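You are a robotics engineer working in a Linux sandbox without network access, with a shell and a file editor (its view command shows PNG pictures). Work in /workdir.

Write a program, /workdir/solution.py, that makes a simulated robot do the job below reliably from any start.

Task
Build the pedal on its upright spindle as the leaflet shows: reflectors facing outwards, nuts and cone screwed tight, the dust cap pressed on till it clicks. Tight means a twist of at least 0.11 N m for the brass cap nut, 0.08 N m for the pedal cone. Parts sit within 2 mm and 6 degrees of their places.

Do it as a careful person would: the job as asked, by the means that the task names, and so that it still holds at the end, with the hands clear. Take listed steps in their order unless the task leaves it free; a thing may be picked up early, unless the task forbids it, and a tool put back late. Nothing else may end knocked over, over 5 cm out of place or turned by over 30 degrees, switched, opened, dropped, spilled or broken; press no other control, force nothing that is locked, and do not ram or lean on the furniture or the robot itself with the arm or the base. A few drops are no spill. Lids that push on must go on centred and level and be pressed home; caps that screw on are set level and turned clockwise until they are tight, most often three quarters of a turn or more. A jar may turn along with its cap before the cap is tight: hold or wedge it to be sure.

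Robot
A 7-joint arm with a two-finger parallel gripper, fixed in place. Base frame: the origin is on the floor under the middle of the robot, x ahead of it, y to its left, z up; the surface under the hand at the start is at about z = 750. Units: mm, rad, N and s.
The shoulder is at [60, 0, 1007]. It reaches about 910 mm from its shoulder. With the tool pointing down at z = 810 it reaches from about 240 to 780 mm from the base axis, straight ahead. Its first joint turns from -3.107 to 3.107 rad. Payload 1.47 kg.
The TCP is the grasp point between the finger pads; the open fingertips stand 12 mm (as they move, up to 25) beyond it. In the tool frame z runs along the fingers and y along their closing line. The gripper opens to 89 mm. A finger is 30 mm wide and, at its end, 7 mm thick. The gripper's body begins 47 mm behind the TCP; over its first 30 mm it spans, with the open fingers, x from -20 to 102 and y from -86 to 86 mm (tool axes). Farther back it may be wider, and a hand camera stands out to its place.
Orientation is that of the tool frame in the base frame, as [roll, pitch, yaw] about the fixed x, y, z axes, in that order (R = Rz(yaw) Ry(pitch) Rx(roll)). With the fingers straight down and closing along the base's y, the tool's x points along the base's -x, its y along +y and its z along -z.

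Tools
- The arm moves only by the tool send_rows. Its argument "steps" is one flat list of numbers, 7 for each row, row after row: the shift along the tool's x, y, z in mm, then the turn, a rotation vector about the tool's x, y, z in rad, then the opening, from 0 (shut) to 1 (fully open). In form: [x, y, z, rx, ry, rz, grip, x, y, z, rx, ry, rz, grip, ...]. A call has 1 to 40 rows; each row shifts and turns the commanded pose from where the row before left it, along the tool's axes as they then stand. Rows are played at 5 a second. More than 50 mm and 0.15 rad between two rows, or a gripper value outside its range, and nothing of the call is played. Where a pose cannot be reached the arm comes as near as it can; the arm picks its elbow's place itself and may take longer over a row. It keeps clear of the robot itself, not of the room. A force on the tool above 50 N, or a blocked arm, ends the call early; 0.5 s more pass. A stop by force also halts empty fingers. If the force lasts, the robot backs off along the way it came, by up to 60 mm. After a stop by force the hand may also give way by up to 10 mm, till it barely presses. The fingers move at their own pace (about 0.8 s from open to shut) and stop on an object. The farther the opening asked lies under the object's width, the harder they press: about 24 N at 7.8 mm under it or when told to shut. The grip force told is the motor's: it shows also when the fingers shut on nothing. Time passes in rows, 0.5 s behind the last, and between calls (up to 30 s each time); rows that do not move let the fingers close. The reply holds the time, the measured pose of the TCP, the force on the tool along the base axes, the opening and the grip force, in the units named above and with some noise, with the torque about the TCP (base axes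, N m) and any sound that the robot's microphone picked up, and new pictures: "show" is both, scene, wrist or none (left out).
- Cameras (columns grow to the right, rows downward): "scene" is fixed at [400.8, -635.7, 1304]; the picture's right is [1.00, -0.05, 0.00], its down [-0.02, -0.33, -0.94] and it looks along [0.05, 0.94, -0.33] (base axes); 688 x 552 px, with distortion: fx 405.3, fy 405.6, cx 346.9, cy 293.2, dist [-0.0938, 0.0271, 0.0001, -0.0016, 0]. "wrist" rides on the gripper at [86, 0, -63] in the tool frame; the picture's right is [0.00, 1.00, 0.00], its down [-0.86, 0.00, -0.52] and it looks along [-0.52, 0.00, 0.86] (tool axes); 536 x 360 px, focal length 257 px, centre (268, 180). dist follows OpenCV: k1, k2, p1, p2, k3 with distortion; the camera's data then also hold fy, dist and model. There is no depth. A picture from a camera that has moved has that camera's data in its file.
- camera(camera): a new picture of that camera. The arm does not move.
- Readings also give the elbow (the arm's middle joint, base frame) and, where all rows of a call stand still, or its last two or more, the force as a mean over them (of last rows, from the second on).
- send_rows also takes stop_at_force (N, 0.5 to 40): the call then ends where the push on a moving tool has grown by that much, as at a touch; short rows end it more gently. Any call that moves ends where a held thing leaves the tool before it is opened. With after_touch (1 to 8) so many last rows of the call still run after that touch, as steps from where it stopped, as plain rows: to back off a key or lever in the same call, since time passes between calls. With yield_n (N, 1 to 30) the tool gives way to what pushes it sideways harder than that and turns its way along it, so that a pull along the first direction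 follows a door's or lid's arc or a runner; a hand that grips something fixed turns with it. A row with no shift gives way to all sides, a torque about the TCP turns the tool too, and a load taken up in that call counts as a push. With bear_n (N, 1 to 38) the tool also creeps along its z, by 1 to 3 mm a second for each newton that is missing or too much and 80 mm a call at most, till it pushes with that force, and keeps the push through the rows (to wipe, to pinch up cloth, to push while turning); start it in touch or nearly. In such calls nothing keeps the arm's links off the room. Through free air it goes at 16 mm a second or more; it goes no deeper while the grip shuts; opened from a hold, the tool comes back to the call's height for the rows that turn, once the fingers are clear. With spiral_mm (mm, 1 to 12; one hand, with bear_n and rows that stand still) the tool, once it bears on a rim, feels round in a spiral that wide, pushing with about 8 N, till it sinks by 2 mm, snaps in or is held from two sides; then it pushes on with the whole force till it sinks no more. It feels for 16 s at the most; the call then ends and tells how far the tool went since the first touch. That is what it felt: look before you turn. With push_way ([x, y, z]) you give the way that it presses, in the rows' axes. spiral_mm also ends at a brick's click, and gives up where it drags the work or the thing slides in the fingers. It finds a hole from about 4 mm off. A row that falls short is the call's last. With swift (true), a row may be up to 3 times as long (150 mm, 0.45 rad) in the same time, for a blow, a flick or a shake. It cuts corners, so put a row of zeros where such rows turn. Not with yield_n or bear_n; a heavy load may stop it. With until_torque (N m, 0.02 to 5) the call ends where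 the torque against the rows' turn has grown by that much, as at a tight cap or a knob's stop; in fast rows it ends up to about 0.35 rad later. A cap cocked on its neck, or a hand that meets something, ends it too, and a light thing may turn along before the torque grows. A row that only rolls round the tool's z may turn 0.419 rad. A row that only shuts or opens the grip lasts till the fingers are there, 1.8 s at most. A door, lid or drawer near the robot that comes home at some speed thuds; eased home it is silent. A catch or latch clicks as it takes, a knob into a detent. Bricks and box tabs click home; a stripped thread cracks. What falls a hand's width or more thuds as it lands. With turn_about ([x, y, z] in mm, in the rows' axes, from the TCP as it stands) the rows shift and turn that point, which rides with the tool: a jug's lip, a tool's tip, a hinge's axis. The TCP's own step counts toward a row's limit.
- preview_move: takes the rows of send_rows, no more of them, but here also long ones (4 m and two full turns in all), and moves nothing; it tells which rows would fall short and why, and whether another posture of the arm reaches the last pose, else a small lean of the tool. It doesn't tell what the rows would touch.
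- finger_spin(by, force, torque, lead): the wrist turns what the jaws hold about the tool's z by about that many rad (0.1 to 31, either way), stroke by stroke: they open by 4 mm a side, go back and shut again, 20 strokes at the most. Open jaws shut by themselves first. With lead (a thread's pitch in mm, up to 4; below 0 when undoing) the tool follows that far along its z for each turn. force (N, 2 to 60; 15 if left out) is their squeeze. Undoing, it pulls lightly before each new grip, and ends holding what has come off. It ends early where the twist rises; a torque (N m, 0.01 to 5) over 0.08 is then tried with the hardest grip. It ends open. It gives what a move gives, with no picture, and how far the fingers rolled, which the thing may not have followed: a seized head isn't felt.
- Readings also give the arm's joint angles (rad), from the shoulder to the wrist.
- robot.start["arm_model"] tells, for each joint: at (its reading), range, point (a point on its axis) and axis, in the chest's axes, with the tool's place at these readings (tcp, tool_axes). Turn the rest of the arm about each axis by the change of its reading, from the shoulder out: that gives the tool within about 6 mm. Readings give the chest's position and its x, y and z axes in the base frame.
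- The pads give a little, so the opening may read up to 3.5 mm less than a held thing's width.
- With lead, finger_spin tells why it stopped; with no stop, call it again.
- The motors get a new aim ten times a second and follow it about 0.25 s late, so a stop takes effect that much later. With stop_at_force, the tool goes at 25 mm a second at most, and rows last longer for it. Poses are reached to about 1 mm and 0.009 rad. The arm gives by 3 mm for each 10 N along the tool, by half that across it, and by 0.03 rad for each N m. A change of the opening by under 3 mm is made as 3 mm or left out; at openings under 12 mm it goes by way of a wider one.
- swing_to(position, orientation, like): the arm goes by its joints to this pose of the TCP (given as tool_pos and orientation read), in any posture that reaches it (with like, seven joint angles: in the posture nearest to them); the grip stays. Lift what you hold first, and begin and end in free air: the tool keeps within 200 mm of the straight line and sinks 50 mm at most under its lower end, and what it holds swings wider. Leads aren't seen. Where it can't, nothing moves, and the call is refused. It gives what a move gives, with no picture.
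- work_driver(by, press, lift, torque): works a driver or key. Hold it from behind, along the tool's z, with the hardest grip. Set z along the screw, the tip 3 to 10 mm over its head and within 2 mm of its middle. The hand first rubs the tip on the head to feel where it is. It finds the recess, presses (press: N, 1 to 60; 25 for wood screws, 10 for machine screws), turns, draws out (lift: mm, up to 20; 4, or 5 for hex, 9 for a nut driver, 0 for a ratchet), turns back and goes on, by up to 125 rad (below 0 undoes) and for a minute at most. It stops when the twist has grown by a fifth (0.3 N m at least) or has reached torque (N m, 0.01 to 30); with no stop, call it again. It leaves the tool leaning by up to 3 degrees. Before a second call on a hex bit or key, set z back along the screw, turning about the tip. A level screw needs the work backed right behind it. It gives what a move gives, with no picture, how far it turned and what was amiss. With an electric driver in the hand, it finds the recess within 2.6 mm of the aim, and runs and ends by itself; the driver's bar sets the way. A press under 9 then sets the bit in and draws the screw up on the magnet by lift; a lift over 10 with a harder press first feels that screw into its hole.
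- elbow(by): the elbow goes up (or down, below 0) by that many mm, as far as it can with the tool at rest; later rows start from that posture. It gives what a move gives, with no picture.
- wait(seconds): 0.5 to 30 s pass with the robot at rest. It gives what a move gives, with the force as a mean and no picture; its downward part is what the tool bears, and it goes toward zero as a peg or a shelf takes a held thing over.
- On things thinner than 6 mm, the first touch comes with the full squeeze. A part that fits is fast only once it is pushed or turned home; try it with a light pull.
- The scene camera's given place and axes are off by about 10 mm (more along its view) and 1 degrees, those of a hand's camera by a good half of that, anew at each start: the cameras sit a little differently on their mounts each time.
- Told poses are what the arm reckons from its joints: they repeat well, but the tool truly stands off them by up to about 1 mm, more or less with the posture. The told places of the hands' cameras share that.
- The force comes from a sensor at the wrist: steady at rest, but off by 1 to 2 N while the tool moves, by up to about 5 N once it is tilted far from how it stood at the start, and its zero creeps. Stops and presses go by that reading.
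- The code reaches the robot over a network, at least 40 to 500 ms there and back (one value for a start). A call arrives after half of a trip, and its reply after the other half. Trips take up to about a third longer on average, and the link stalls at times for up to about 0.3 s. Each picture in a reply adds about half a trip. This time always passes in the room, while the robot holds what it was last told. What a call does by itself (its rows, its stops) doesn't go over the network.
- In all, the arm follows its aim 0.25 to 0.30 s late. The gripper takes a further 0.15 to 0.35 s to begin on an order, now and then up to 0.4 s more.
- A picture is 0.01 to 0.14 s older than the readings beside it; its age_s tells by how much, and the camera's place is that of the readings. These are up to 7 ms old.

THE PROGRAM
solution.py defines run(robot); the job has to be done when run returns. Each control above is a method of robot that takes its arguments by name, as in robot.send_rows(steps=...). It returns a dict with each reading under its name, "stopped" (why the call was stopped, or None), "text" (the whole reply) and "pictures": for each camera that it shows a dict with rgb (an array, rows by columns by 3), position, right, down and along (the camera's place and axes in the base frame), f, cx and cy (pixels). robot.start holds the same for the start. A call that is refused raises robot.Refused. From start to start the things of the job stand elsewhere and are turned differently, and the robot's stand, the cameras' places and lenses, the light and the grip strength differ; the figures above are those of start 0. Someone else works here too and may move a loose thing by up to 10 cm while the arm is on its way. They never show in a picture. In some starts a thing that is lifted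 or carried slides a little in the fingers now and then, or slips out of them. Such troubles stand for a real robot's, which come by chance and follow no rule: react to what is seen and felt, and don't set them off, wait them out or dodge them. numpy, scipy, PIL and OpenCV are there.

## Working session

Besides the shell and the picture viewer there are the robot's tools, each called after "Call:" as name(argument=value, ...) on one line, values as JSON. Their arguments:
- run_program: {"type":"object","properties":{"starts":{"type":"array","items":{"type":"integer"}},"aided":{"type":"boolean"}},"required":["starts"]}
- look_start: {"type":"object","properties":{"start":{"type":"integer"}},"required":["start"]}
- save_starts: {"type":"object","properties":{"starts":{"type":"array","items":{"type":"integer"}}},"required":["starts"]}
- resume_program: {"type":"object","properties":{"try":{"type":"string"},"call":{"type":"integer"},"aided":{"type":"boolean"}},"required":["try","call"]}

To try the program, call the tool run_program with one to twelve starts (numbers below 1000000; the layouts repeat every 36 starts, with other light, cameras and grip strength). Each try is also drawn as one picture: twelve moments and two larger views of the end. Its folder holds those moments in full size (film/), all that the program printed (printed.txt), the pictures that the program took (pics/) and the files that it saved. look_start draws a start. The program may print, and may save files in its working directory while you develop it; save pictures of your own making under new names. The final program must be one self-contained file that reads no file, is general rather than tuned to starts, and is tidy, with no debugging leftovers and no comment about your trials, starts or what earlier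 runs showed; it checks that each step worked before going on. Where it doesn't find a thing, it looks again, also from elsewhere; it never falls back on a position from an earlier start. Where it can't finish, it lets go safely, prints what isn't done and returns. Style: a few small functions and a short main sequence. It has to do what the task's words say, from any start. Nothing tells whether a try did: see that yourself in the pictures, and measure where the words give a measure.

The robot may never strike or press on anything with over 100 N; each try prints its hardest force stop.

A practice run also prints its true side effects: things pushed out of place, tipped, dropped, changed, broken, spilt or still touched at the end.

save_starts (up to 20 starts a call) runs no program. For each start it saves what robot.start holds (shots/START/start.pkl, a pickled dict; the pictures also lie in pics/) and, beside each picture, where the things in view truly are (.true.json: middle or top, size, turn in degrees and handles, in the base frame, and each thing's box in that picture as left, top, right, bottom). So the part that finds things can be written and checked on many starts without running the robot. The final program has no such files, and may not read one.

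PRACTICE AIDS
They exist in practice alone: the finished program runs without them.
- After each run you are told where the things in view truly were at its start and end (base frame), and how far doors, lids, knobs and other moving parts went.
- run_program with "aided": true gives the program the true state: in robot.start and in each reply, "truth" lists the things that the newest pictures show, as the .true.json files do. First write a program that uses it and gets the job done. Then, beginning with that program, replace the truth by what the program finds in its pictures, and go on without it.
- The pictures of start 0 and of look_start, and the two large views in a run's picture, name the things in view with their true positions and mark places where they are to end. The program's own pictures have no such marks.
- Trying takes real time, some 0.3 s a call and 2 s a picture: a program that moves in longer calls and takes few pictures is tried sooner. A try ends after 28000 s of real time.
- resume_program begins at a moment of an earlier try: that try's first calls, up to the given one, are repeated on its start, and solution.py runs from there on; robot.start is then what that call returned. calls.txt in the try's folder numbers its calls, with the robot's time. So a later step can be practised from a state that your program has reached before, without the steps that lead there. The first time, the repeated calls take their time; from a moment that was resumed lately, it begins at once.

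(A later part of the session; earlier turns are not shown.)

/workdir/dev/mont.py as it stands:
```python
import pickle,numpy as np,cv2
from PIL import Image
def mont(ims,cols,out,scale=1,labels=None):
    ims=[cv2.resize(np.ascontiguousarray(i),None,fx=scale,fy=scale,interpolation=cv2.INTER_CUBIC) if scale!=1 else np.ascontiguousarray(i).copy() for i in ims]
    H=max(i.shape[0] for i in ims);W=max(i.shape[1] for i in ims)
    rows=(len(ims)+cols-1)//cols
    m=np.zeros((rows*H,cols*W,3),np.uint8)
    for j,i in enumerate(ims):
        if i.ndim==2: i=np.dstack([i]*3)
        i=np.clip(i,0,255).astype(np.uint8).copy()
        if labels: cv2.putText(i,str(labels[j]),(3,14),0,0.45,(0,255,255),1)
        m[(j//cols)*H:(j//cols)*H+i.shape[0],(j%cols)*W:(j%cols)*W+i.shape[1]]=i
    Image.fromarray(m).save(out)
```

```bash
cd /workdir && cat src/f_bench.py src/g_hand.py
```

```text
# ---------------------------------------------------------------- finding things

HOVER = 150.0
LANE = 110.0
MARGIN = 2.0


def mounted_jig(values, view):
    """The values are the fixture's x, y, z and yaw, and then the camera's mount."""
    view.remount(values[4:])
    return pose(*values[:4])


def spot_jig(view, centre):
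    """Rough values for the fixture and the mount from one view, or None."""
    yaws = np.radians(np.arange(-90, 90, 4))
    for _, rough in match([view], JIG_PATCHES, centre, 220, 300, 4, yaws)[:3]:
        for score, place in match([view], JIG_PATCHES, rough, 8, 8, 2, yaws[20:26] / 2)[:1]:
            values, share = fit([view], JIG_EDGES, mounted_jig,
                                [*place[:3, 3], heading(place), *np.zeros(6)],
                                [10, 10, 0, 0.1, 0, 0, 25, 0, 0, 0], 4, (5, 4, 3, 2, 1.5))
            view.remount(np.zeros(6))
            if score > 0.65 and share > 0.45:
                return values
    return None


def calibrate(arm, values):
    """Fits the fixture and the camera's mount to views from all round the spindle."""
    spindle, yaw = pose(*values[:3]), bearing(values)
    arm.go(tool_pose(carry(spindle, [0, 0, 310]), yaw))
    arm.straighten()
    views = [arm.look(tool_pose(carry(spindle, [0, 0, z]), yaw + twist, lean)) for twist, z, lean in (
        (0, 310, 0), (0.8, 185, 0.3), (1.6, 270, 0), (1.6, 175, 0), (0, 175, 0),
        (-0.8, 195, -0.4), (-1.6, 175, 0), (-1.6, 270, 0))]
    spread = [10, 10, 0, 0.03, 8, 8, 12, 0.015, 0.015, 0.015]
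    for some in (views[0:3:2] + views[7:], views):
        values, _ = fit(some, JIG_EDGES, mounted_jig, values, spread, 18, (4, 3, 2, 1.5))
    values, share = fit(views, np.vstack([JIG_EDGES, SPINDLE_EDGES]), mounted_jig, values, spread)
    return values if share > 0.35 else None


def find_jig(arm):
    """Looks over the bench till the fixture shows, and calibrates the camera on it."""
    first = np.clip(bearing(arm.tool[:3, 3]), -0.6, 0.6)
    ways = sorted((-1.0, -0.5, 0, 0.5, 1.0), key=lambda way: abs(way - first))
    for distance, height in ((540, 420), (620, 400), (440, 400)):
        for way in ways:
            centre = pose(*SHOULDER[:2], BENCH, way) @ pose(distance)
            values = spot_jig(arm.look(overhead(centre[:2, 3], height, way)), centre)
            arm.straighten()
            values = None if values is None else calibrate(arm, values)
            if values is not None:
                arm.mount = values[4:]
                return pose(*values[:4])
    raise Trouble("the fixture was not found")


@dataclass(eq=False)
class Part:
    kind: Kind
    place: np.ndarray


def overlap(part, other):
    """Whether two parts would stand in each other."""
    if apart(part.place, other.place) > 100:
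        return False
    plans = [carry(p.place, p.kind.solid[p.kind.solid[:, 2] < 13])[::3, :2] for p in (part, other)]
    near = norm(plans[0][:, None] - plans[1], axis=2) < 3
    return max(near.any(0).mean(), near.any(1).mean()) > 0.3


def refine(views, kind, rough, guesses):
    """A part's pose by its edges, and the share of them that agree: less if it seems off the bench."""
    values, share = max((fit(views, kind.edges, lambda values, _: pose(*values) @ kind.edge_frame,
                             [*rough[:3, 3], heading(rough) + guess],
                             [2, 2, 1, 0.2 * (kind.turns != ROUND)], 3, (2.5, 2, 1.5, 1.5))
                         for guess in guesses), key=lambda result: result[1])
    doubt = ramp(abs(values[2] - rough[2, 3]), 3, 6)
    return pose(*values[:2], rough[2, 3], values[3]), share * (1 - doubt / 2)


def agreement(views, shape, place):
    return fit(views, shape, lambda *_: place, [0], [0], 0, (1.5,))[1]


def face_shows(views, place, material, x, ys, zs, unseen=0.0):
    """How much a face that looks along a pose's x shows a material, in the best of the views."""
    face = carry(place, [[(x, y, z) for y in ys for z in zs]])
    return max([sample(view.maps[material], view.project(face)).mean()
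                for view in views if carry(inverse(place), view.eye)[0] > x + 8.5], default=unseen)


def facing_reflector(views, place):
    """A block's pose, turned so that its x points out of the reflector; None if that is unseen."""
    sides = [place @ pose(yaw=yaw) for yaw in angles(360, 90)]
    orange = [face_shows(views, side, "orange", 11.5, (-4, 0, 4), range(16, 52, 4)) for side in sides]
    return sides[np.argmax(orange)] if max(orange) > 0.25 else None


def facing_mouth(views, place):
    """A lying cap's pose, with its x out of the open end: the closed one mirrors the bench."""
    return min((place @ pose(yaw=yaw) for yaw in EITHER_WAY), key=lambda end: face_shows(
        views, end, "wood", 15.75, range(-6, 7, 2), range(9, 22, 2), unseen=0.5))


def identify(views, place, known, sought):
    """The part, other than the known ones, that close views show at about this place, or None.

    In doubt it is one of the kinds that are sought.
    """
    best, best_merit = None, 0.38
    for kind in [*KIT, *FALLEN]:
        for score, rough in match(views, kind.patches, pose(*place[:3, 3]), 16, 16, 1, kind.turns)[:1]:
            if score > 0.7 and not any(overlap(Part(kind, rough), part) for part in known):
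                found, share = refine(views, kind, rough, kind.guesses)
                if kind is LYING_CAP:
                    found, share = refine(views, kind, facing_mouth(views, found), ROUND)
                if kind.lacks is not None:
                    share *= 1 - agreement(views, kind.lacks, found)
                if kind is BLOCK:
                    found = facing_reflector(views, found)
                merit = score * share * (1 if kind.upright in sought else 0.85)
                if found is not None and merit > best_merit:
                    best, best_merit = Part(kind, found), merit
    return best


class Bench:
    """What is known of the fixture, the leaflet and the loose parts, and the ways between them."""

    def __init__(self, arm):
        self.arm = arm
        self.jig = find_jig(arm)
        self.leaflet = None
        self.wanted = dict(KIT)
        self.parts = []
        self.grasp = None
        self.margin = MARGIN
        self.askew = cycle((0, 0.6, -0.6))

    def obstacles(self, loose=True, pedal=False):
        """Points all over what the hand has to keep clear of."""
        jig = JIG_SOLIDS + [PEDAL_SOLID] * (pedal or self.wanted[FRAME] == 0)
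        return np.vstack([carry(self.jig, np.vstack(jig)), carry(self.leaflet, LEAFLET_SOLID),
                          *(carry(part.place, part.kind.solid) for part in self.parts if loose)])

    def in_lane(self, tool):
        """The pose, drawn back to where the hand can turn freely in front of the leaflet."""
        x, _, z = carry(inverse(self.jig), tool[:3, 3])
        back = max(x - LANE, 0) * (z < 295)
        rise = max(280 - z, 0) * (abs(lean_of(tool)) > 0.7)
        return within_reach(pose(*-back * self.jig[:2, 0], rise) @ tool)

    def travel(self, goal):
        """Goes from one pose above the work to another, keeping clear of the leaflet."""
        arm = self.arm
        for stop in (self.in_lane(arm.aim), self.in_lane(goal)):
            if not np.allclose(stop, arm.aim, atol=0.02):
                arm.go(stop)
        arm.straighten()
        if norm(goal - arm.aim) > 2:
            arm.go(goal)

    def look(self, goal):
        self.travel(goal)
        return self.masked(self.arm.look(goal))

    def masked(self, view):
        """The view without what the fixture and the leaflet cover in it."""
        for body in JIG_SOLIDS + [PEDAL_SOLID] * (self.wanted[FRAME] == 0):
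            view.hide(carry(self.jig, body), behind=True)
        if self.leaflet is not None:
            view.hide(carry(self.leaflet, LEAFLET_SOLID), behind=True)
        return view

    def sweep(self):
        """Views of the whole working area from above, each time from another side."""
        yaw = heading(self.jig) + next(self.askew)
        side = -1 if carry(inverse(self.jig), self.arm.tool[:3, 3])[1] > 0 else 1
        spots = [(200, -340, 420), (40, -380, 350), (50, -190, 350), (50, 0, 350), (50, 190, 350),
                 (40, 380, 350), (200, 340, 420)]
        return [self.look(overhead(carry(self.jig, [x, side * y, 0]), height, yaw))
                for x, y, height in spots]

    def find_leaflet(self, views):
        yaws = np.radians(np.arange(-9, 10))
        found = match(views, LEAFLET_PATCHES, self.jig @ pose(155), 60, 200, 3, yaws)
        if not found or found[0][0] < 0.6:
            raise Trouble("the leaflet was not found")
        self.leaflet = found[0][1]

    def close_views(self, place):
        """Three views of a spot on the bench, from all round."""
        above = place[0, 3], place[1, 3], BENCH + HOVER + 25
        for lean in (0, 0.2, 0.4, 0.6):
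            upright = pose(*above, bearing(above), -lean)
            if stretch_of(upright @ pose(roll=np.pi)) < LONGEST + 20:
                break
        twists = (2.1, 0, -2.1) if twist_of(self.arm.tool) > 0 else (-2.1, 0, 2.1)
        return [self.look(self.in_lane(upright @ pose(yaw=twist, roll=np.pi))) for twist in twists]

    def missing(self, kind):
        return self.wanted[kind] - sum(part.kind.upright is kind for part in self.parts)

    def spots(self, views, kind):
        """Where the views seem to show parts of a kind within the arm's reach, and how clearly."""
        found = match(views, kind.patches, self.jig @ pose(20), 270, 680, 2, kind.turns)
        return [(score, Part(kind, place)) for score, place in found
                if score > 0.6 and 200 < norm((place[:3, 3] - SHOULDER)[:2]) < 920][:8]

    def survey(self):
        """Finds the loose parts that are not, or no longer, where they were known to be."""
        views = self.sweep()
        if self.leaflet is None:
            self.find_leaflet(views)
            views = [self.masked(view) for view in views]
        spots = [spot for _, spot in sorted(
            (item for kind in [*KIT, *FALLEN] if self.wanted[kind.upright] for item in self.spots(views, kind)),
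            key=lambda item: 0.1 * (item[1].kind in FALLEN) - item[0])]
        self.parts = [part for part in self.parts if any(
            spot.kind is part.kind and apart(spot.place, part.place) < 8 for spot in spots)]
        seen = []
        for spot in spots:
            if (self.missing(spot.kind.upright) > 0 and not any(overlap(spot, part) for part in self.parts)
                    and all(apart(spot.place, place) > 12 for place in seen)):
                seen.append(spot.place)
                self.inspect(spot.place)

    def inspect(self, place):
        """Looks closely at a spot, and notes the part that stands there."""
        sought = [kind for kind in KIT if self.missing(kind) > 0]
        part = identify(self.close_views(place), place, self.parts, sought)
        NOTE("inspect", carry(inverse(self.jig), place[:3, 3]), part and (part.kind.name, carry(inverse(self.jig), part.place[:3, 3]), heading(part.place)))
        if part:
            self.parts.append(part)


# ---------------------------------------------------------------- taking and setting down

class Misfit(Trouble):
    """The part is in the fingers, but cannot be fitted as it is held."""


@dataclass
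class Grasp:
    """A way to take a part. Once it is taken, hold is the part's pose in the tool's frame."""
    kind: Kind
    handle: Handle
    tool: np.ndarray
    opening: float
    in_sight: bool = True
    hold: np.ndarray = None


def room_for(bench, tool, opening, points):
    """How far the hand keeps from these points at a pose, or 0 if it cannot get there."""
    if not (in_reach(tool) and in_reach(raised(tool, 90))):
        return 0
    points = points[norm((points - tool[:3, 3])[:, :2], axis=1) < 330]
    room = clearance(tool, opening, points)
    hover = within_reach(raised(tool, HOVER))
    way = [raised(tool, 12), raised(tool, 30), raised(tool, 80),
           *(hover + share * (bench.in_lane(hover) - hover) for share in (0, 0.3, 0.6))]
    return room * (room > MARGIN and all(clearance(step, opening, points) > MARGIN for step in way))


def in_sight(tool, part, points):
    """Whether the camera sees a part past these points."""
    middle = carry(part.place, part.kind.edges[:, :3].mean(0))
    way = carry(tool, CAMERA) - middle
    way /= norm(way)
    along = (points - middle) @ way
    return not ((along > 16) & (norm(np.cross(points - middle, way), axis=1) < 7)).any()


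def grasps_of(part, to_fit):
    """All the ways to take a part, with their costs. There is one stance to fit it in."""
    for rank, handle in enumerate(part.kind.handles + part.kind.spares * (not to_fit)):
        spot, width = carry(part.place, [handle.x, 0, handle.z]), handle.width
        for (lean, inset), yaw in product(handle.stances[:1 if to_fit else None], handle.yaws):
            tool = tool_pose(spot, heading(part.place) + yaw, lean) @ pose(inset, 0, -tip_of(width))
            cost = 0.5 * abs(twist_of(tool)) + 3 * abs(lean) + 0.1 * abs(inset) + 0.7 * rank
            for gap in (7, 4, 2.5):
                yield cost, gap - 1, Grasp(part.kind, handle, off_bench(tool, width), width + 2 * gap)


def plan_grasp(bench, part, points, to_fit):
    """The grasp that keeps best clear of the points, or None."""
    best, best_merit = None, -np.inf
    for cost, enough, grasp in sorted(grasps_of(part, to_fit), key=lambda item: item[0] - item[1]):
        if enough - cost <= best_merit:
            break
        room = room_for(bench, grasp.tool, grasp.opening, points)
        if room > bench.margin:
            grasp.in_sight = part.kind in KIT and in_sight(grasp.tool, part, points)
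            merit = min(room, enough) - cost - 2 * (not grasp.in_sight)
            if merit > best_merit:
                best, best_merit = grasp, merit
    return best


def sighted(view, kind, place, level, upright, turns=(0,)):
    """The pose of a part that a view shows near a place, and the share of its edges that agree.

    Level and upright tell how far it may have moved in those directions.
    """
    spin = 0.05 * (kind in (FRAME, PLATE))
    off, share = max((fit([view], kind.edges, lambda values, _: place @ pose(*values), [0, 0, 0, turn],
                          [level, level, upright, spin], 3, (2.5, 2, 1.5, 1.5))
                      for turn in (turns if spin else (0,))), key=lambda result: result[1])
    NOTE("sighted", kind.name, off, share)
    return place @ pose(*off), share


def measure_hold(view, grasp, level, upright, turns=(0,)):
    """Notes how a view shows the part in the fingers. Returns whether it does show it."""
    place, share = sighted(view, grasp.kind, view.tool @ grasp.hold, level, upright, turns)
    if share > 0.2:
        grasp.hold = inverse(view.tool) @ place
    return share > 0.2


def take(bench, part, grasp):
    """Grips a part, measures how it sits in the fingers, and lifts it."""
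    arm, width, place = bench.arm, grasp.handle.width, part.place
    arm.width = grasp.opening
    bench.travel(within_reach(raised(grasp.tool, HOVER)))
    bench.parts.remove(part)
    arm.go(raised(grasp.tool, 90))
    NOTE("take", part.kind.name, carry(inverse(bench.jig), place[:3, 3]), "lean", lean_of(grasp.tool), grasp.opening - width, grasp.in_sight)
    if arm.move(raised(grasp.tool, 3), stop_at_force=5):
        bench.margin = min(bench.margin + 1.5, 5)
        raise Lost("something was in the way of the fingers")
    bench.margin = MARGIN
    view = arm.look(grasp.tool)
    if grasp.in_sight:
        place, share = sighted(view, part.kind, place, 2, 0)
        if share < 0.2 or norm((place - part.place)[:3, 3]) > 4:
            raise Lost("the part is no longer where it stood")
    arm.hold(width)
    if len(part.kind.turns) == 1:
        place = pose(*place[:3, 3], heading(arm.tool))
    grasp.hold = inverse(arm.tool) @ place
    grasp.hold[1, 3] -= carry(grasp.hold, [grasp.handle.x, 0, 0])[1]
    if grasp.in_sight:
        measure_hold(arm.look(), grasp, 2, 0)
    bench.grasp = grasp
    arm.go(raised(arm.aim, 90))
    arm.go(within_reach(raised(arm.aim, HOVER - 90)))


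def let_go(bench, opening=0):
    """Opens the fingers, at least till they are free, and rises clear of the work."""
    arm = bench.arm
    free = arm.reply["opening"] + 6 if arm.reply["gripper_force"] > 4 else arm.width
    arm.grip(min(max(opening, free), FULL_WIDTH))
    bench.grasp = None
    rise = max(BENCH + HOVER + 28 - arm.aim[2, 3], 0)
    arm.go(raised(arm.aim, min(rise, 90)))
    if rise > 90:
        arm.go(within_reach(raised(arm.aim, rise - 90)))


def free_place(bench, grasp):
    """A pose on the bench where the held part can be set down and taken again."""
    here, points = bench.arm.tool @ grasp.hold, bench.obstacles(pedal=True)
    low = points[points[:, 2] < BENCH + 100, :2]
    spots = [carry(bench.jig, [x, side * y, 0]) for x in range(-80, 81, 20)
             for y in range(130, 371, 20) for side in (-1, 1)]
    spots.sort(key=lambda spot: 0.1 * norm((spot - here[:3, 3])[:2]) + 0.2 * abs(norm(spot[:2]) - 520)
               - min(norm(low - spot[:2], axis=1).min(), 110))
    for spot in spots[:40]:
        places = [pose(*spot, yaw) for yaw in np.radians(np.arange(0, 360, 30))]
        for place in sorted(places, key=lambda place: abs(twist_of(place @ inverse(grasp.hold)))):
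            tool = off_bench(place @ inverse(grasp.hold), grasp.handle.width)
            if (room_for(bench, tool, grasp.opening, points) > 10
                    and plan_grasp(bench, Part(grasp.kind, place), points, to_fit=True)):
                return place
    raise Trouble("there is no free place on the bench")


def set_down(bench):
    """Sets the held part down on a free place, and looks at how it stands there."""
    arm, grasp = bench.arm, bench.grasp
    place = free_place(bench, grasp)
    goal = off_bench(place @ inverse(grasp.hold), grasp.handle.width)
    bench.travel(within_reach(raised(goal, HOVER)))
    arm.go(raised(goal, 90))
    arm.lower(raised(goal, 90), np.r_[np.arange(10, 80, 10), np.arange(80, 95, 1.5)], 4)
    NOTE("set down", (arm.tool - goal)[:3, 3])
    let_go(bench, grasp.opening)
    bench.inspect(place)


def tip_over(bench):
    """Sets a fallen part down with the end to which the fingers point at the bottom."""
    grasp = bench.grasp
    half_turn = pose(yaw=np.pi * (inverse(grasp.hold)[0, 2] < 0))
    grasp.hold, grasp.kind = grasp.hold @ half_turn @ grasp.kind.tilt, grasp.kind.becomes
    set_down(bench)


def plan_drag(bench, top, points):
    """The way out of a corner for a part with this top, and the pose to press on it in."""
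    low = points[points[:, 2] < top[2] + 25, :2]
    way = max((pose(yaw=yaw)[:3, 0] for yaw in angles(360, 15)), key=lambda way: sum(
        np.log(norm(low - (top + far * way)[:2], axis=1).min() + 1) for far in (4, 8, 16, 32, 48)))
    best, best_merit = None, -np.inf
    for inset, aside, yaw in product((0, -5, 5, -10, 10), (0, -3, 3), angles(360, 15)):
        tool = tool_pose(top, yaw) @ pose(inset, aside, -tip_of(0))
        cost = 0.2 * (abs(inset) + 2 * abs(aside) + abs(twist_of(tool)))
        if 4 - cost > best_merit and room_for(bench, tool, 0, points):
            room = min(room_for(bench, pose(*far * way) @ tool, 0, points) for far in (0, 20, 40))
            if room and min(room, 4) - cost > best_merit:
                best, best_merit = tool, min(room, 4) - cost
    return way, best


def drag(bench, part):
    """Draws a part out of a corner, with the shut fingertips on its top."""
    arm = bench.arm
    bench.parts.remove(part)
    way, tool = plan_drag(bench, carry(part.place, [0, 0, part.kind.solid[:, 2].max()]), bench.obstacles())
    if tool is None or part.kind is FRAME:
        raise Trouble(f"there is no room for the fingers at the {part.kind.name}")
    NOTE("drag", part.kind.name, bench.jig[:3, :3].T @ way, wrap(heading(tool) - heading(bench.jig)), carry(inverse(tool), part.place[:3, 3]))
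    arm.width = 0.0
    bench.travel(within_reach(raised(tool, HOVER)))
    arm.go(raised(tool, 90))
    arm.lower(raised(tool, 90), np.r_[np.arange(10, 85, 10), np.arange(85, 94)], 2)
    arm.move(pose(*40 * way) @ arm.aim, step=4, bear_n=4)
    arm.go(raised(arm.tool, 20))
    let_go(bench)
    bench.inspect(pose(*34 * way) @ part.place)


def shift(bench, part, depth=0):
    """Moves a part to a free place, or else a neighbour that is in the way."""
    grasp = plan_grasp(bench, part, bench.obstacles(), to_fit=False)
    if grasp:
        take(bench, part, grasp)
        return set_down(bench)
    others = sorted((other for other in bench.parts if other is not part),
                    key=lambda other: apart(other.place, part.place))
    for count in range(1, min(len(others), 4) + 1):
        rest = [carry(other.place, other.kind.solid) for other in others[count:] + [part]]
        if depth < 2 and plan_grasp(bench, part, np.vstack([bench.obstacles(False), *rest]), False):
            return shift(bench, others[count - 1], depth + 1)
    return drag(bench, part)


def clear_round_fixture(bench):
    """Shifts the parts that the growing pedal would keep the hand from."""
    points = bench.obstacles(loose=False, pedal=True)
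    for _ in range(12):
        hemmed = [part for part in bench.parts if apart(part.place, bench.jig) < 170
                  and part.kind is not FRAME and not plan_grasp(bench, part, points, to_fit=True)]
        if not hemmed:
            break
        shift(bench, hemmed[0])


def fetch(bench, kind):
    """Takes a part of this kind in the way that it is fitted."""
    for _ in range(10):
        parts = sorted((part for part in bench.parts if part.kind.upright is kind),
                       key=lambda part: apart(part.place, bench.jig))
        if not parts:
            raise Lost(f"the {kind.name} was not found")
        for part in parts:
            grasp = plan_grasp(bench, part, bench.obstacles(), to_fit=True)
            if grasp:
                take(bench, part, grasp)
                if part.kind is kind:
                    return
                tip_over(bench)
                break
        else:
            free = [part for part in parts if plan_grasp(bench, part, bench.obstacles(), to_fit=False)]
            shift(bench, (free or parts)[0])
    raise Trouble(f"the {kind.name} could not be taken")
```

```bash
cd /workdir && cat src/h_fit.py; cat dev/trace.py; cat dev/ins.py dev/st.py; cat dev/x.sh
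```

```text
# ---------------------------------------------------------------- building the pedal

@dataclass
class Step:
    """A step of the leaflet. The pedal's frame has its x along the pedal.

    The part goes on at x, turned by one of the yaws, till its foot is at the height rest.
    It ends at the height home, by its own weight, screwed to a torque, or pressed.
    """
    name: str
    kind: Kind
    x: float
    yaws: tuple
    rest: float
    home: float
    torque: float = 0.0


SLIDE_TURNS = (0, -0.05, 0.05, -0.1, 0.1)
STEPS = [
    Step("lower ball cage", CAGE, 0, EITHER_WAY, 68, 33.5),
    Step("frame", FRAME, 0, EITHER_WAY, 36, 36),
    Step("barrel", BARREL, 0, EITHER_WAY, 48.7, 48.7),
    Step("first rubber block", BLOCK, ROD_AT, (0,), 40, 40),
    Step("second rubber block", BLOCK, -ROD_AT, (np.pi,), 40, 40),
    Step("end plate", PLATE, 0, EITHER_WAY, 106, 106),
    Step("first cap nut", NUT, ROD_AT, (np.pi,), 115, 109.8, torque=0.11),
    Step("second cap nut", NUT, -ROD_AT, (0,), 115, 109.8, torque=0.11),
    Step("upper ball cage", CAGE, 0, EITHER_WAY, 117.3, 114.8),
    Step("cone", CONE, 0, (-np.pi / 2,), 127, 123, torque=0.08),
    Step("dust cap", CAP, 0, EITHER_WAY, 111.2, 110)]

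# The material that a fitted part shows, on a ring of this radius and height.
SIGNS = {CAGE: ("brass", 7.5, 6.5), FRAME: ("steel", 9, 12), BARREL: ("steel", 4, 30),
         BLOCK: ("dark", 8, 66), PLATE: ("steel", 11, 12), NUT: ("brass", 4, 12),
         CONE: ("dark", 7, 10), CAP: ("steel", 8, 31)}


def seat_of(bench, step, height, yaw=None):
    return bench.jig @ pose(yaw=np.pi / 2) @ pose(step.x, 0, height, step.yaws[0] if yaw is None else yaw)


def bring(bench, seat):
    """Carries the held part over its seat, and looks at how it sits in the fingers by then."""
    bench.travel(raised(seat @ inverse(bench.grasp.hold), BENCH + HOVER - seat[2, 3]))
    if not measure_hold(bench.arm.look(), bench.grasp, 0, 2, SLIDE_TURNS):
        raise Misfit("the part slid far in the fingers")


def insert(arm, grasp, seat):
    """Lowers the held part to its seat, feeling round for the hole where it meets a rim."""
    rest = seat[2, 3] - BENCH
    heights = np.r_[np.arange(136, max(rest, 112), -1.5), np.arange(110, rest + 4, -10),
                    np.arange(min(rest + 4, max(rest, 112)), rest - 3.1, -1.5)]
    top, deepest, count = SPINDLE_TOP + 3, None, 0
    arm.go(raised(seat, top - rest) @ inverse(grasp.hold))
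    for attempt in range(45):
        aside = 0.4 * np.sqrt(count) * pose(yaw=2.4 * count)[:2, 0]
        arm.lower(pose(*aside, top - rest) @ seat @ inverse(grasp.hold),
                  top - heights[heights < top - 0.5], 5)
        touch = arm.tool
        if attempt % 6 == 0 and (touch @ grasp.hold)[2, 3] > seat[2, 3] + 1.8:
            measure_hold(arm.look(raised(touch, 1)), grasp, 0, 2, SLIDE_TURNS)
        *off, short = (touch @ grasp.hold - seat)[:3, 3]
        NOTE("poke", count, np.r_[off, short])
        if short < 1.8:
            return
        if deepest and short < deepest - 1.5:
            seat, count = pose(*off) @ seat, -1
        deepest, count, top = min(deepest or short, short), count + 1, rest + short + 2.5
        if count > 30:
            break
    arm.go(raised(arm.aim, HOVER - top))
    raise Misfit("the part did not go on")


def turn(arm, start, axis, by, sink=0.0, **options):
    """Turns the tool clockwise about an upright axis, from a pose on."""
    shares = np.linspace(0, 1, int(by / 0.38) + 2)[1:]
    return arm.play([raised(spun(start, axis, -by * share), -sink * share) for share in shares],
                    swift=True, **options)


def take_anew(arm, start, axis, width):
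    """Opens the fingers a little, turns them back to a pose, and closes them."""
    back = twist_of(start) - twist_of(arm.aim)
    poses = [spun(start, axis, -back * share) for share in np.linspace(1, 0, int(abs(back) / 0.38) + 2)]
    arm.play([arm.aim, *poses[1:], start, start], [width + 5] * (len(poses) + 1) + [width - 10],
             swift=True)


def tighten(arm, axis, reach, idle, torque):
    """Turns on in small steps while the thread resists. Returns the highest torque."""
    peak = 0.0
    for count in range(int(reach / 0.07)):
        turn(arm, arm.aim, axis, 0.07)
        lever = (arm.tool[:3, 3] - axis) / 1000
        peak = max(peak, arm.reply["ft_torque"][2] - idle[3] + np.cross(lever, arm.force - idle[:3])[2])
        if peak > torque or (count > 6 and peak < 0.04):
            break
    return peak


def screw(bench, step, grasp, idle):
    """Screws the held part down, stroke by stroke, till it is tight."""
    arm = bench.arm
    width, stroke = grasp.handle.width, 2.1 if step.x else 2.8
    axis = (arm.tool @ grasp.hold)[:3, 3]
    twist = twist_of(arm.tool)
    first = np.clip(twist + stroke / 2, stroke - 2.6, 2.6)
    start = spun(tool_pose(arm.tool[:3, 3], heading(arm.tool)), axis, first - twist)
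    start[2, 3] = bench.jig[2, 3] + step.home + grasp.handle.z + 0.5 + tip_of(width)
    turn(arm, arm.aim, axis, twist - first + stroke, 1.2, until_torque=0.1)
    peaks = []
    for _ in range(40):
        take_anew(arm, start, axis, width)
        if turn(arm, start, axis, stroke, 0.3, until_torque=0.07) or max(peaks[-1:], default=0) > 0.08:
            take_anew(arm, start, axis, width)
            peaks.append(tighten(arm, axis, stroke, idle, 1.4 * step.torque))
            NOTE("tighten", _, peaks[-1])
            if peaks[-1] > 1.4 * step.torque or (len(peaks) > 3 and peaks[-1] > 1.15 * step.torque):
                return
        else:
            give = np.r_[(arm.force - idle[:3])[:2] / 15, 0]
            axis, start = axis + give, pose(*give) @ start
            NOTE("stroke", _, arm.force - idle[:3], quiet=True)
    raise Trouble("it did not become tight")


def press(bench, step, clicks):
    """Presses on the cap's top with the shut fingers, harder and harder till it clicks."""
    arm = bench.arm
    arm.grip(0)
    top = seat_of(bench, step, step.rest + 32 + tip_of(0))[:3, 3]
    goal = tool_pose(top, heading(arm.tool))
    arm.go(raised(goal, 6))
    idle = arm.force[2]
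    arm.lower(raised(goal, 6), np.arange(1, 11), 4)
    for _ in range(20):
        NOTE("press", (arm.tool - goal)[:3, 3], arm.force, arm.clicks - clicks)
        if arm.clicks > clicks or arm.force[2] - idle > 44 or arm.play([raised(arm.aim, -1.5)]):
            break
    arm.go(raised(goal, 25))
    if arm.clicks == clicks:
        raise Trouble("the cap did not click")


def seated(bench, step, height):
    """Whether views from both ends of the pedal show the part's edges and material in its place."""
    seat, edges = seat_of(bench, step, height), step.kind.edges
    yaws = sorted(heading(seat) + np.array(EITHER_WAY),
                  key=lambda yaw: abs(wrap(yaw - heading(bench.arm.tool))))
    bench.arm.width = 50.0
    above = *seat[:2, 3], BENCH + max(HOVER + 28, height + 75)
    views = [bench.look(tool_pose(above, yaw)) for yaw in yaws]
    top = min(height + edges[edges[:, 5] != UPRIGHT, 2].max(), SPINDLE_TOP)
    material, radius, z = SIGNS[step.kind]
    sign = carry(seat, rim(radius, z)[None, :, :3])
    likeness = max(sample(view.maps[material], view.project(sign)).mean() for view in views)
    for view in views:
        view.hide(carry(raised(bench.jig, top), column(5.5, SPINDLE_TOP - top)))
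    _, share = fit(views, edges, lambda values, _: seat @ pose(*values), np.zeros(4),
                   [0.3, 0.3, 0, 0.01], 0, (2, 1.5))
    NOTE("seated", step.name, share, likeness, share * likeness)
    return share * likeness > 0.16


def seat_part(bench, step, grasp):
    """Puts the held part on its seat. One that slips and lands there is gripped again."""
    arm, release = bench.arm, inverse(grasp.hold)
    seat = min((seat_of(bench, step, step.rest, yaw) for yaw in step.yaws),
               key=lambda seat: abs(twist_of(seat @ release)))
    try:
        bring(bench, seat)
        insert(arm, grasp, seat)
    except Lost:
        let_go(bench, grasp.opening)
        if not seated(bench, step, step.rest if step.torque else step.home):
            raise
        if step.torque:
            arm.width = grasp.opening
            bench.travel(raised(seat @ release, 40))
            arm.go(seat @ release)
            arm.hold(grasp.handle.width)
    bench.grasp = None


def put_on(bench, step):
    """Does one step of the leaflet, and checks it."""
    arm = bench.arm
    fetch(bench, step.kind)
    grasp, clicks, idle = bench.grasp, arm.clicks, np.r_[arm.force, arm.reply["ft_torque"][2]]
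    seat_part(bench, step, grasp)
    if step.torque:
        screw(bench, step, grasp, idle)
    let_go(bench, grasp.handle.width + 6)
    if step.kind is CAP:
        press(bench, step, clicks)
    if not seated(bench, step, step.home):
        raise Lost(f"the {step.name} is not in its place")
    bench.wanted[step.kind] -= 1


def persist(bench, action, *arguments):
    """Does something, and tries again where a part went astray or sat badly in the fingers."""
    lost = False
    for _ in range(10):
        try:
            if lost:
                let_go(bench)
                bench.survey()
                lost = False
            if bench.grasp:
                set_down(bench)
            return action(bench, *arguments)
        except Misfit as trouble:
            print(f"Taking the part anew: {trouble}.")
        except Lost as trouble:
            print(f"Looking again: {trouble}.")
            lost = True
    raise Trouble("too many attempts failed")


def withdraw(bench):
    """Sets down what the hand still holds, opens it and takes it clear of the work."""
    if bench.grasp:
        set_down(bench)
    let_go(bench)
    bench.arm.go(within_reach(raised(bench.arm.aim, 60)))


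def run(robot):
    bench, to_do = None, list(STEPS)
    try:
        bench = Bench(Arm(robot))
        bench.survey()
        for step in STEPS:
            MARK(bench, step)
            if step.kind is FRAME:
                persist(bench, clear_round_fixture)
            persist(bench, put_on, step)
            to_do.remove(step)
        print("The pedal is built.")
    except (Trouble, robot.Refused) as trouble:
        print(f"Stopped: {trouble}. Not done: {', '.join(step.name for step in to_do)}.")
    if bench:
        with suppress(Trouble, robot.Refused):
            withdraw(bench)


import pickle,sys,time,traceback
np.set_printoptions(precision=2,suppress=True,linewidth=170)
T0=time.time(); LOG=[]; TAG=['find']; TR=open('trace.txt','w'); N=[0]; JIG=[np.eye(4)]; BB=[None]
K={k.name:k for k in [*KIT,*FALLEN]}
KNOWN=('clock','tool_pos','orientation','contact_force','ft_torque','opening','gripper_force','joint angles','elbow:','chest','joints allow','mean force')
def NOTE(*a,quiet=False): print(f'#{N[0]}',*[round(float(x),3) if isinstance(x,(float,np.floating)) else x for x in a],file=TR,flush=True)
def say(*a): print(f'#{N[0]}',*a); NOTE(*a)
_print=print
class Tracer:
    def __init__(s,robot): s._r=robot; s.start=robot.start; s.Refused=robot.Refused
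    def __getattr__(s,name):
        def call(**k):
            try: r=getattr(s._r,name)(**k)
            except s.Refused as e: N[0]+=1; NOTE('REFUSED',name,e); raise
            N[0]+=1
            T=inverse(JIG[0])@pose(*r['tool_pos'],*r['orientation'][::-1])
            o={a:b for a,b in k.items() if a not in('steps','position','orientation','like')}
            extra=' | '.join(l[:70] for l in r['text'].split('\n') if l and not l.startswith(KNOWN))
            who='<'.join(f.name for f in traceback.extract_stack()[::-1] if f.name not in('call','play','move','go','<listcomp>'))
            who='<'.join(who.split('<')[:3])
            print(N[0],who,len(k.get('steps',[]))//7,o or '',f"t{r['clock']} r{time.time()-T0:.0f}",T[:3,3].round(1),f'y{heading(T):.2f}','F',(JIG[0][:3,:3].T@r['contact_force']).round(1),'Tz',r['ft_torque'][2],'w',r['opening'],r['gripper_force'],*(['lean %.2f'%lean_of(T),np.array(r['joint angles'])] if T[2,2]>-0.85 else []),extra,file=TR,flush=True)
            if r.get('pictures'): LOG.append((TAG[0]+':'+who,dict(r,n=N[0])))
            return r
        return call
def state(b,**more):
    s=dict(jig=b.jig,leaflet=b.leaflet,mount=b.arm.mount,camera=b.arm.camera,parts=[(p.kind.name,p.place) for p in b.parts],wanted={k.name:n for k,n in b.wanted.items()},width=b.arm.width,aim=b.arm.aim,**more)
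    pickle.dump(s,open(f'state{N[0]}.pkl','wb')); NOTE('state saved')
def MARK(b,step):
    if BB[0] is None: BB[0]=b; JIG[0]=b.jig; LOG.append(('jig',(b.jig,b.arm.mount,b.arm.camera))); NOTE('jig',b.jig[:3,3],heading(b.jig),b.arm.mount,[(p.kind.name,carry(inverse(b.jig),p.place[:3,3])[:2].round().tolist()) for p in b.parts])
    TAG[0]=step.name; NOTE('=====',step.name); state(b,step=STEPS.index(step))
def restore(robot,blob,n):
    import base64
    s=pickle.loads(base64.b64decode(blob)); N[0]=n
    b=Bench.__new__(Bench); b.arm=Arm.__new__(Arm); b.arm.robot=robot; b.arm.held=0.0; b.arm.clicks=0; b.arm.note(robot.start); b.arm.camera=s['camera']; b.arm.mount=s['mount']; b.arm.width=s['width']; b.arm.aim=s['aim']; b.jig=JIG[0]=s['jig']; b.leaflet=s['leaflet']; b.grasp=None; b.margin=MARGIN; b.askew=cycle((0,.6,-.6))
    b.parts=[Part(K[n],p) for n,p in s['parts'] if n in K]; b.wanted={K[n]:c for n,c in s['wanted'].items()}
    LOG.append(('jig',(b.jig,b.arm.mount,b.arm.camera))); BB[0]=b
    return b,s
def dump(): pickle.dump(LOG,open('log.pkl','wb'))
def print(*a,**k):
    if 'file' in k: _print(*a,**k)
    else: _print(f'[{N[0]}]',*a); _print(f'#{N[0]} >>>',*a,file=TR,flush=True)
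_run=run
def run(robot):
    try: _run(Tracer(robot))
    finally: dump()
exec(open('/workdir/dev/st.py').read())
from PIL import Image
_C={}
def inspection(run,n):
    if run not in _C: _C[run]=(load(f'/workdir/runs/{run}/log.pkl'),CAM[0])
    (L,jig,m,T),CAM[0]=_C[run]
    rs=[r for t,r in L if t!='jig' and r['n']<=n][-3:]
    l=[l for l in open(f'/workdir/runs/{run}/trace.txt') if l.startswith(f'#{n} inspect')][0]
    at=jig@pose(*np.array(re.search(r'\[(.*?)\]',l)[1].split(),float)); at=pose(*at[:3,3])
    b=bench_of([f for f in states(run) if int(f.split('state')[-1][:-4])<=max(n,130)][-1])
    V=[b.masked(mk(r,m)) for r in rs]
    tr=[x for r in rs for x in r.get('truth',[]) if norm(at[:2,3]-x['centre'][:2])<25]
    return b,V,at,tr[:1]
def crop(v,at,h=30,size=160):
    q=v.project(carry(at,[0,0,10])); x0=int(np.clip(q[0]-h,0,536-2*h)); y0=int(np.clip(q[1]-h,0,360-2*h))
    im=np.clip(255*(v.rgb[y0:y0+2*h,x0:x0+2*h]/255)**0.8,0,255).astype(np.uint8)
    return cv2.resize(im,(size,size),interpolation=cv2.INTER_CUBIC)
def sheet(ims,n):
    while len(ims)%n: ims.append(ims[0]*0)
    Image.fromarray(np.vstack([np.hstack(ims[i:i+n]) for i in range(0,len(ims),n)])).save('/workdir/pics/a.png')
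exec(open('/workdir/dev/lib.py').read())
K={k.name:k for k in [*KIT,*FALLEN]}
def states(run): return sorted(glob.glob(f'/workdir/runs/{run}/state*.pkl'),key=lambda s:int(s.split('state')[-1][:-4]))
def bench_of(f):
    s=pickle.load(open(f,'rb')); b=Bench.__new__(Bench); b.jig=s['jig']; b.leaflet=s['leaflet']; b.grasp=None; b.margin=MARGIN
    b.parts=[Part(K[n],p) for n,p in s['parts']]; b.wanted={K[n]:c for n,c in s['wanted'].items()}; return b
def uv(b,p): return carry(inverse(b.jig),p.place[:3,3])[:2].round(1)
#!/bin/sh
# x.sh RUN STATE NCALL file  : restore state STATE, numbering from NCALL, run file
cd /workdir; python3 -c "
import base64;print('\nBLOB=%r;NCALL=$3'%base64.b64encode(open('runs/$1/state$2.pkl','rb').read()))" > /tmp/blob.py
cat >> /tmp/blob.py <<'F'
def run(robot):
    robot=Tracer(robot); b,s=restore(robot,BLOB,NCALL)
    if NCALL!=int(STATE): b.arm.aim=b.arm.tool.copy()
    try: exp(b,b.arm)
    finally: dump()
F
echo "STATE='$2'" >> /tmp/blob.py
./build.sh dev/trace.py /tmp/blob.py $4; python3 -c "import ast;ast.parse(open('solution.py').read())"
```

```bash
cd /workdir && ls runs/048_start228 runs/048_start228/film | head -80; grep -n '>>>' runs/048_start228/trace.txt | head; sed -n '/^17[5-9] /,/^195 /p' runs/048_start228/trace.txt | cut -c1-200
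```

```text
runs/048_start228:
calls.txt
film
film.png
log.pkl
pics
printed.txt
solution.py
state107.pkl
state155.pkl
trace.txt

runs/048_start228/film:
00_0s.png
01_53s.png
02_143s.png
03_244s.png
04_407s.png
05_645s.png
06_892s.png
07_1197s.png
08_1478s.png
09_1826s.png
10_2248s.png
11_2653s.png
128:#111 >>> Looking again: the part is no longer where it stood.
220:#185 >>> Looking again: the part slipped out of the fingers.
306:#262 >>> Looking again: the frame was not found.
397:#344 >>> Looking again: the frame was not found.
487:#425 >>> Looking again: the frame was not found.
576:#505 >>> Looking again: the frame was not found.
664:#584 >>> Looking again: the frame was not found.
754:#665 >>> Looking again: the frame was not found.
843:#745 >>> Looking again: the frame was not found.
936:#829 >>> Looking again: the frame was not found.
175 straighten<travel<look 0  t516.6 r754 [ 60.1 350.1 175.2] y0.26 F [ 0.3 -0.5  0.5] Tz 0.01 w 32.9 0.1 
176 look<look<close_views 2 {'show': 'wrist'} t517.9 r755 [ 60.1 350.1 175.2] y0.26 F [ 0.3 -0.5  0.5] Tz 0.01 w 32.9 0.1 
177 travel<look<close_views 15  t522.0 r756 [ 60.1 350.  175.1] y-1.84 F [ 0.1 -0.5  0.3] Tz 0.02 w 32.9 0.0 
178 look<look<close_views 2 {'show': 'wrist'} t523.2 r757 [ 60.  349.9 175.1] y-1.83 F [ 0.2 -0.5  0.2] Tz 0.02 w 32.9 0.1 
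#178 inspect [ 60. 350.   0.] ('cone', array([ 60.09, 350.98,   0.  ]), np.float64(0.0))
179 travel<take<fetch 20  t531.6 r764 [ 84.8  75.4 228.6] y1.03 F [ 0.5 -0.6  0.4] Tz 0.02 w 80.3 0.1 
180 take<fetch<put_on 2  t533.0 r765 [ 84.7  75.9 168.5] y1.03 F [ 0.1 -0.4  0.1] Tz 0.01 w 80.3 0.1 
#180 take frame [85.88 75.81  0.  ] lean 0.0 14.0 True
181 take<fetch<put_on 3 {'stop_at_force': 5} t537.3 r767 [85.5 76.2 82.2] y1.03 F [ 0.3 -0.6  0.5] Tz 0.02 w 80.3 0.1 
182 look<take<fetch 2 {'show': 'wrist'} t538.6 r768 [85.5 76.2 79.2] y1.03 F [ 0.3 -0.6  0.4] Tz 0.03 w 80.3 0.0 
#182 sighted frame [-0.    0.43  0.   -0.  ] 0.759
183 grip<hold<take 3  t540.8 r769 [85.6 76.2 79.5] y1.03 F [ 0.1 -0.2  0.9] Tz 0.02 w 67.0 21.2 
184 look<take<fetch 2 {'show': 'wrist'} t542.1 r770 [85.5 76.2 79.5] y1.03 F [-0.1 -0.1  0.9] Tz 0.02 w 67.0 22.1 
#184 sighted frame [-0.01 -0.07  0.    0.  ] 0.78
185 take<fetch<put_on 3  t544.0 r772 [ 85.5  75.9 169.7] y1.03 F [ 0.3 -0.4  0.1] Tz 0.01 w 56.2 0.1 stopped in row 3: the held thing left the tool; the commanded pose is 
#185 >>> Looking again: the part slipped out of the fingers.
186 grip<let_go<persist 3  t545.5 r773 [ 85.6  75.9 169.7] y1.03 F [ 0.3 -0.4  0.1] Tz 0.0 w 56.2 0.1 
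187 let_go<persist<run 1  t546.5 r773 [ 85.4  76.2 178.4] y1.03 F [ 0.3 -0.4  0.4] Tz 0.01 w 56.2 0.0 
188 travel<look<sweep 13  t550.0 r775 [179.8 354.1 337.3] y-0.60 F [-0.  -0.6  0.2] Tz 0.05 w 56.2 0.1 
189 look<look<sweep 2 {'show': 'wrist'} t551.3 r776 [179.6 354.3 336.9] y-0.60 F [ 0.1 -0.7  0.4] Tz 0.05 w 56.2 0.1 
190 travel<look<sweep 5  t553.4 r778 [ 12.9 398.4 267.6] y-0.60 F [ 0.3 -0.7  0.6] Tz 0.04 w 56.2 0.1 
191 look<look<sweep 2 {'show': 'wrist'} t554.7 r779 [ 13.4 398.2 267.7] y-0.60 F [ 0.5 -0.7  0.4] Tz 0.04 w 56.2 0.0 
192 travel<look<sweep 5  t556.8 r780 [ 23.6 207.8 267.3] y-0.60 F [ 0.4 -0.7  0.4] Tz 0.04 w 56.2 0.1 
193 look<look<sweep 2 {'show': 'wrist'} t558.0 r781 [ 23.  208.6 268.3] y-0.60 F [ 0.3 -0.5  0.5] Tz 0.03 w 56.2 0.1 
194 travel<look<sweep 5  t560.9 r783 [ 22.5  19.7 268. ] y-0.60 F [ 0.3 -0.6  0.5] Tz 0.03 w 56.2 0.0 
195 straighten<travel<look 0  t563.3 r784 [ 22.   19.5 267.7] y-0.60 F [ 0.3 -0.5  0.4] Tz 0.03 w 56.2 0.0 
```

```bash
cd /workdir && cat dev/lib.py; sed -n '/^14[5-9] /,/^162 /p' runs/048_start230/trace.txt | cut -c1-200
```

```text
import sys,pickle,json,time,glob
sys.path.insert(0,'/workdir/dev')
exec(''.join(open(f).read() for f in sorted(glob.glob('/workdir/src/[a-y]_*.py'))))
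from mont import mont
from scipy.optimize import least_squares
np.set_printoptions(precision=3,suppress=True,linewidth=170)
def draw(view,shape,place,k=4,pad=12,gamma=0.7,box=None):
    px,n,sh=outline(view,shape,place)
    ok=(px[:,0]>0)&(px[:,0]<536)&(px[:,1]>0)&(px[:,1]<360)
    if box is None:
        if not ok.any(): return np.zeros((10,10,3),np.uint8)
        lo=np.maximum(px[ok].min(0)-pad,0).astype(int); hi=np.minimum(px[ok].max(0)+pad,[536,360]).astype(int)
    else: lo=np.array(box[:2]);hi=np.array(box[2:])
    im=np.clip(255*(view.rgb[lo[1]:hi[1],lo[0]:hi[0]]/255)**gamma,0,255).astype(np.uint8)
    im=cv2.resize(im,None,fx=k,fy=k,interpolation=cv2.INTER_CUBIC)
    for p,s in zip(px,sh):
        q=((p-lo+0.5)*k-0.5)*16
        if s: cv2.circle(im,(int(q[0]),int(q[1])),14,(0,255,0),-1,cv2.LINE_AA,4)
    return im
Rt=np.array([[0,1,0],[-0.8558,0,-0.5174],[-0.5174,0,0.8558]])
def from_ba(x):
    e=Rotation.from_rotvec(x[3:6]).as_euler('xyz'); return np.r_[Rt@x[:3],e[::-1],x[6]]
def fitdims(views,make,d0,place,x0,sp,dsp,reaches=(4,2.5,1.5,1.5,1.2)):
    d0=np.array(d0,float);x=np.r_[x0,d0];n=len(x0); s0=x.copy(); sp=np.r_[sp,dsp]
    for reach in reaches:
        marks=[snap(v,make(x[n:]),place(x[:n],v),reach) for v in views]; w=np.concatenate([m[2] for m in marks])
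        def f(y): return np.r_[w*np.concatenate([((outline(v,make(y[n:]),place(y[:n],v))[0]-m[0])*m[1]).sum(1) for v,m in zip(views,marks)]),0.3*(y-s0)/sp]
        o=least_squares(f,x,loss='cauchy',f_scale=0.25*reach,x_scale=sp,max_nfev=12); x=o.x
    e=o.fun[:len(w)][w>0.5]
    return x[:n],x[n:],np.median(abs(e)),np.mean(abs(e)<0.7)
def line(a,b,z,n,shade=0,sort=0):
    al=np.subtract(b,a); out=al[1]/norm(al),-al[0]/norm(al)
    return np.array([[*p,z,*out,sort,shade] for p in np.linspace(a,b,n)])
def circ(r,z,n,shade=0,at=(0,0),sort=0):
    t=np.linspace(0,2*np.pi,n,endpoint=False)
    return np.array([[at[0]+r*c,at[1]+r*s,z,c,s,sort,shade] for c,s in zip(np.cos(t),np.sin(t))])
NAMES={'pedal ball cage':CAGE,'pedal frame':FRAME,'pedal barrel':BARREL,'rubber pedal block':BLOCK,'pedal end plate':PLATE,'brass cap nut':NUT,'pedal cone':CONE,'pedal dust cap':CAP}
NOM=pose(86, 0, -63, np.pi / 2, 0, -0.5437); CAM=[None]
def mk(r,m):
    v=View(r,camera_of(r) if CAM[0] is None else CAM[0],m[:6]); half=r['opening']/2; tip=tip_of(2*half)
    for side in (-1, 1):
        v.hide(carry(v.tool, [(x, side * y, z) for x in (-16, 16) for y, z in ((half + 1, tip + 1), (half + 9, tip + 1), (half + 1, -45), (half + 20, -45))]))
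    return v
def load(f):
    L=pickle.load(open(f,'rb')); j=[r for t,r in L if t=='jig'][0]; jig,m=j[:2]; CAM[0]=j[2] if len(j)>2 else None
    T={(x['name'],*x['centre'][:2],x['yaw']) for t,r in L if t!='jig' for x in r.get('truth',[]) if x['name'] in NAMES or 'leaflet' in x['name']}
    return L,jig,m,T
def NOTE(*a,**k): pass
145 look<look<close_views 2 {'show': 'wrist'} t366.0 r588 [ -39.9 -169.6  175.2] y-0.46 F [-0.4  0.8 -0.2] Tz -0.01 w 39.2 0.1 
146 travel<look<close_views 15  t369.7 r589 [ -40.1 -169.7  175.2] y-2.56 F [-0.1  0.8  0. ] Tz -0.01 w 39.2 0.1 
147 look<look<close_views 2 {'show': 'wrist'} t370.7 r590 [ -40.1 -169.7  175.2] y-2.56 F [-0.3  0.8 -0.3] Tz -0.01 w 39.2 0.1 
#147 inspect [ -40. -170.    0.] ('end plate', array([ -38.25, -169.97,    0.  ]), np.float64(0.5271340128790453))
148 travel<take<fetch 26  t380.9 r602 [ 26.4  97.8 228.6] y1.19 F [-0.2  1.1  0. ] Tz -0.01 w 80.7 0.0 
149 take<fetch<put_on 2  t381.9 r603 [ 26.7  97.2 169. ] y1.19 F [-0.4  0.9  0.1] Tz -0.01 w 80.7 0.1 
#149 take frame [26.89 97.28  0.  ] lean 0.0 14.0 True
150 take<fetch<put_on 3 {'stop_at_force': 5} t386.0 r605 [26.  96.5 81.5] y1.19 F [-0.4  0.7  0.1] Tz -0.02 w 80.7 0.0 
151 look<take<fetch 2 {'show': 'wrist'} t387.0 r606 [27.3 97.  79.7] y1.19 F [-0.3  0.7  0.2] Tz -0.01 w 80.7 0.1 
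#151 sighted frame [ 0.21 -0.22  0.   -0.01] 0.845
152 grip<hold<take 3  t388.9 r607 [27.1 97.  79.8] y1.19 F [-0.7  0.8  0.9] Tz -0.01 w 66.9 25.9 
153 look<take<fetch 2 {'show': 'wrist'} t389.9 r608 [27.2 96.9 79.8] y1.19 F [-0.3  0.8  0.7] Tz -0.02 w 66.9 25.1 
#153 sighted frame [-0.32 -0.13  0.    0.  ] 0.839
154 take<fetch<put_on 3  t391.2 r609 [ 26.1  97.  169.5] y1.19 F [-0.6  0.8  0. ] Tz -0.01 w 56.8 0.3 stopped in row 3: the held thing left the tool; the commanded pose is 
#154 >>> Looking again: the part slipped out of the fingers.
155 grip<let_go<persist 3  t392.4 r610 [ 26.1  97.  169.4] y1.19 F [-0.4  0.9 -0.1] Tz -0.01 w 56.8 0.0 
156 let_go<persist<run 1  t393.3 r611 [ 26.   97.  177.9] y1.19 F [-0.6  0.5 -0.2] Tz 0.0 w 56.8 0.0 
157 travel<look<sweep 8  t395.5 r612 [179.6 324.8 337. ] y0.59 F [-0.6  0.5  0. ] Tz -0.05 w 56.8 0.1 
158 look<look<sweep 2 {'show': 'wrist'} t396.5 r613 [179.3 325.7 337.7] y0.60 F [-0.   0.6 -0.1] Tz -0.04 w 56.8 0.1 
159 travel<look<sweep 5  t398.1 r614 [ 12.7 361.7 267.5] y0.60 F [-0.1  1.1 -0.3] Tz -0.05 w 56.8 0.2 
160 look<look<sweep 2 {'show': 'wrist'} t399.1 r615 [ 13.1 361.5 267.5] y0.60 F [-0.6  1.  -0.2] Tz -0.06 w 56.8 0.0 
161 travel<look<sweep 5  t400.8 r616 [ 22.4 171.4 268.1] y0.60 F [-0.3  0.6 -0.4] Tz -0.03 w 56.8 0.1 
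162 look<look<sweep 2 {'show': 'wrist'} t401.8 r617 [ 22.9 171.5 268. ] y0.60 F [-0.5  0.9 -0.2] Tz -0.05 w 56.8 0.0 
```

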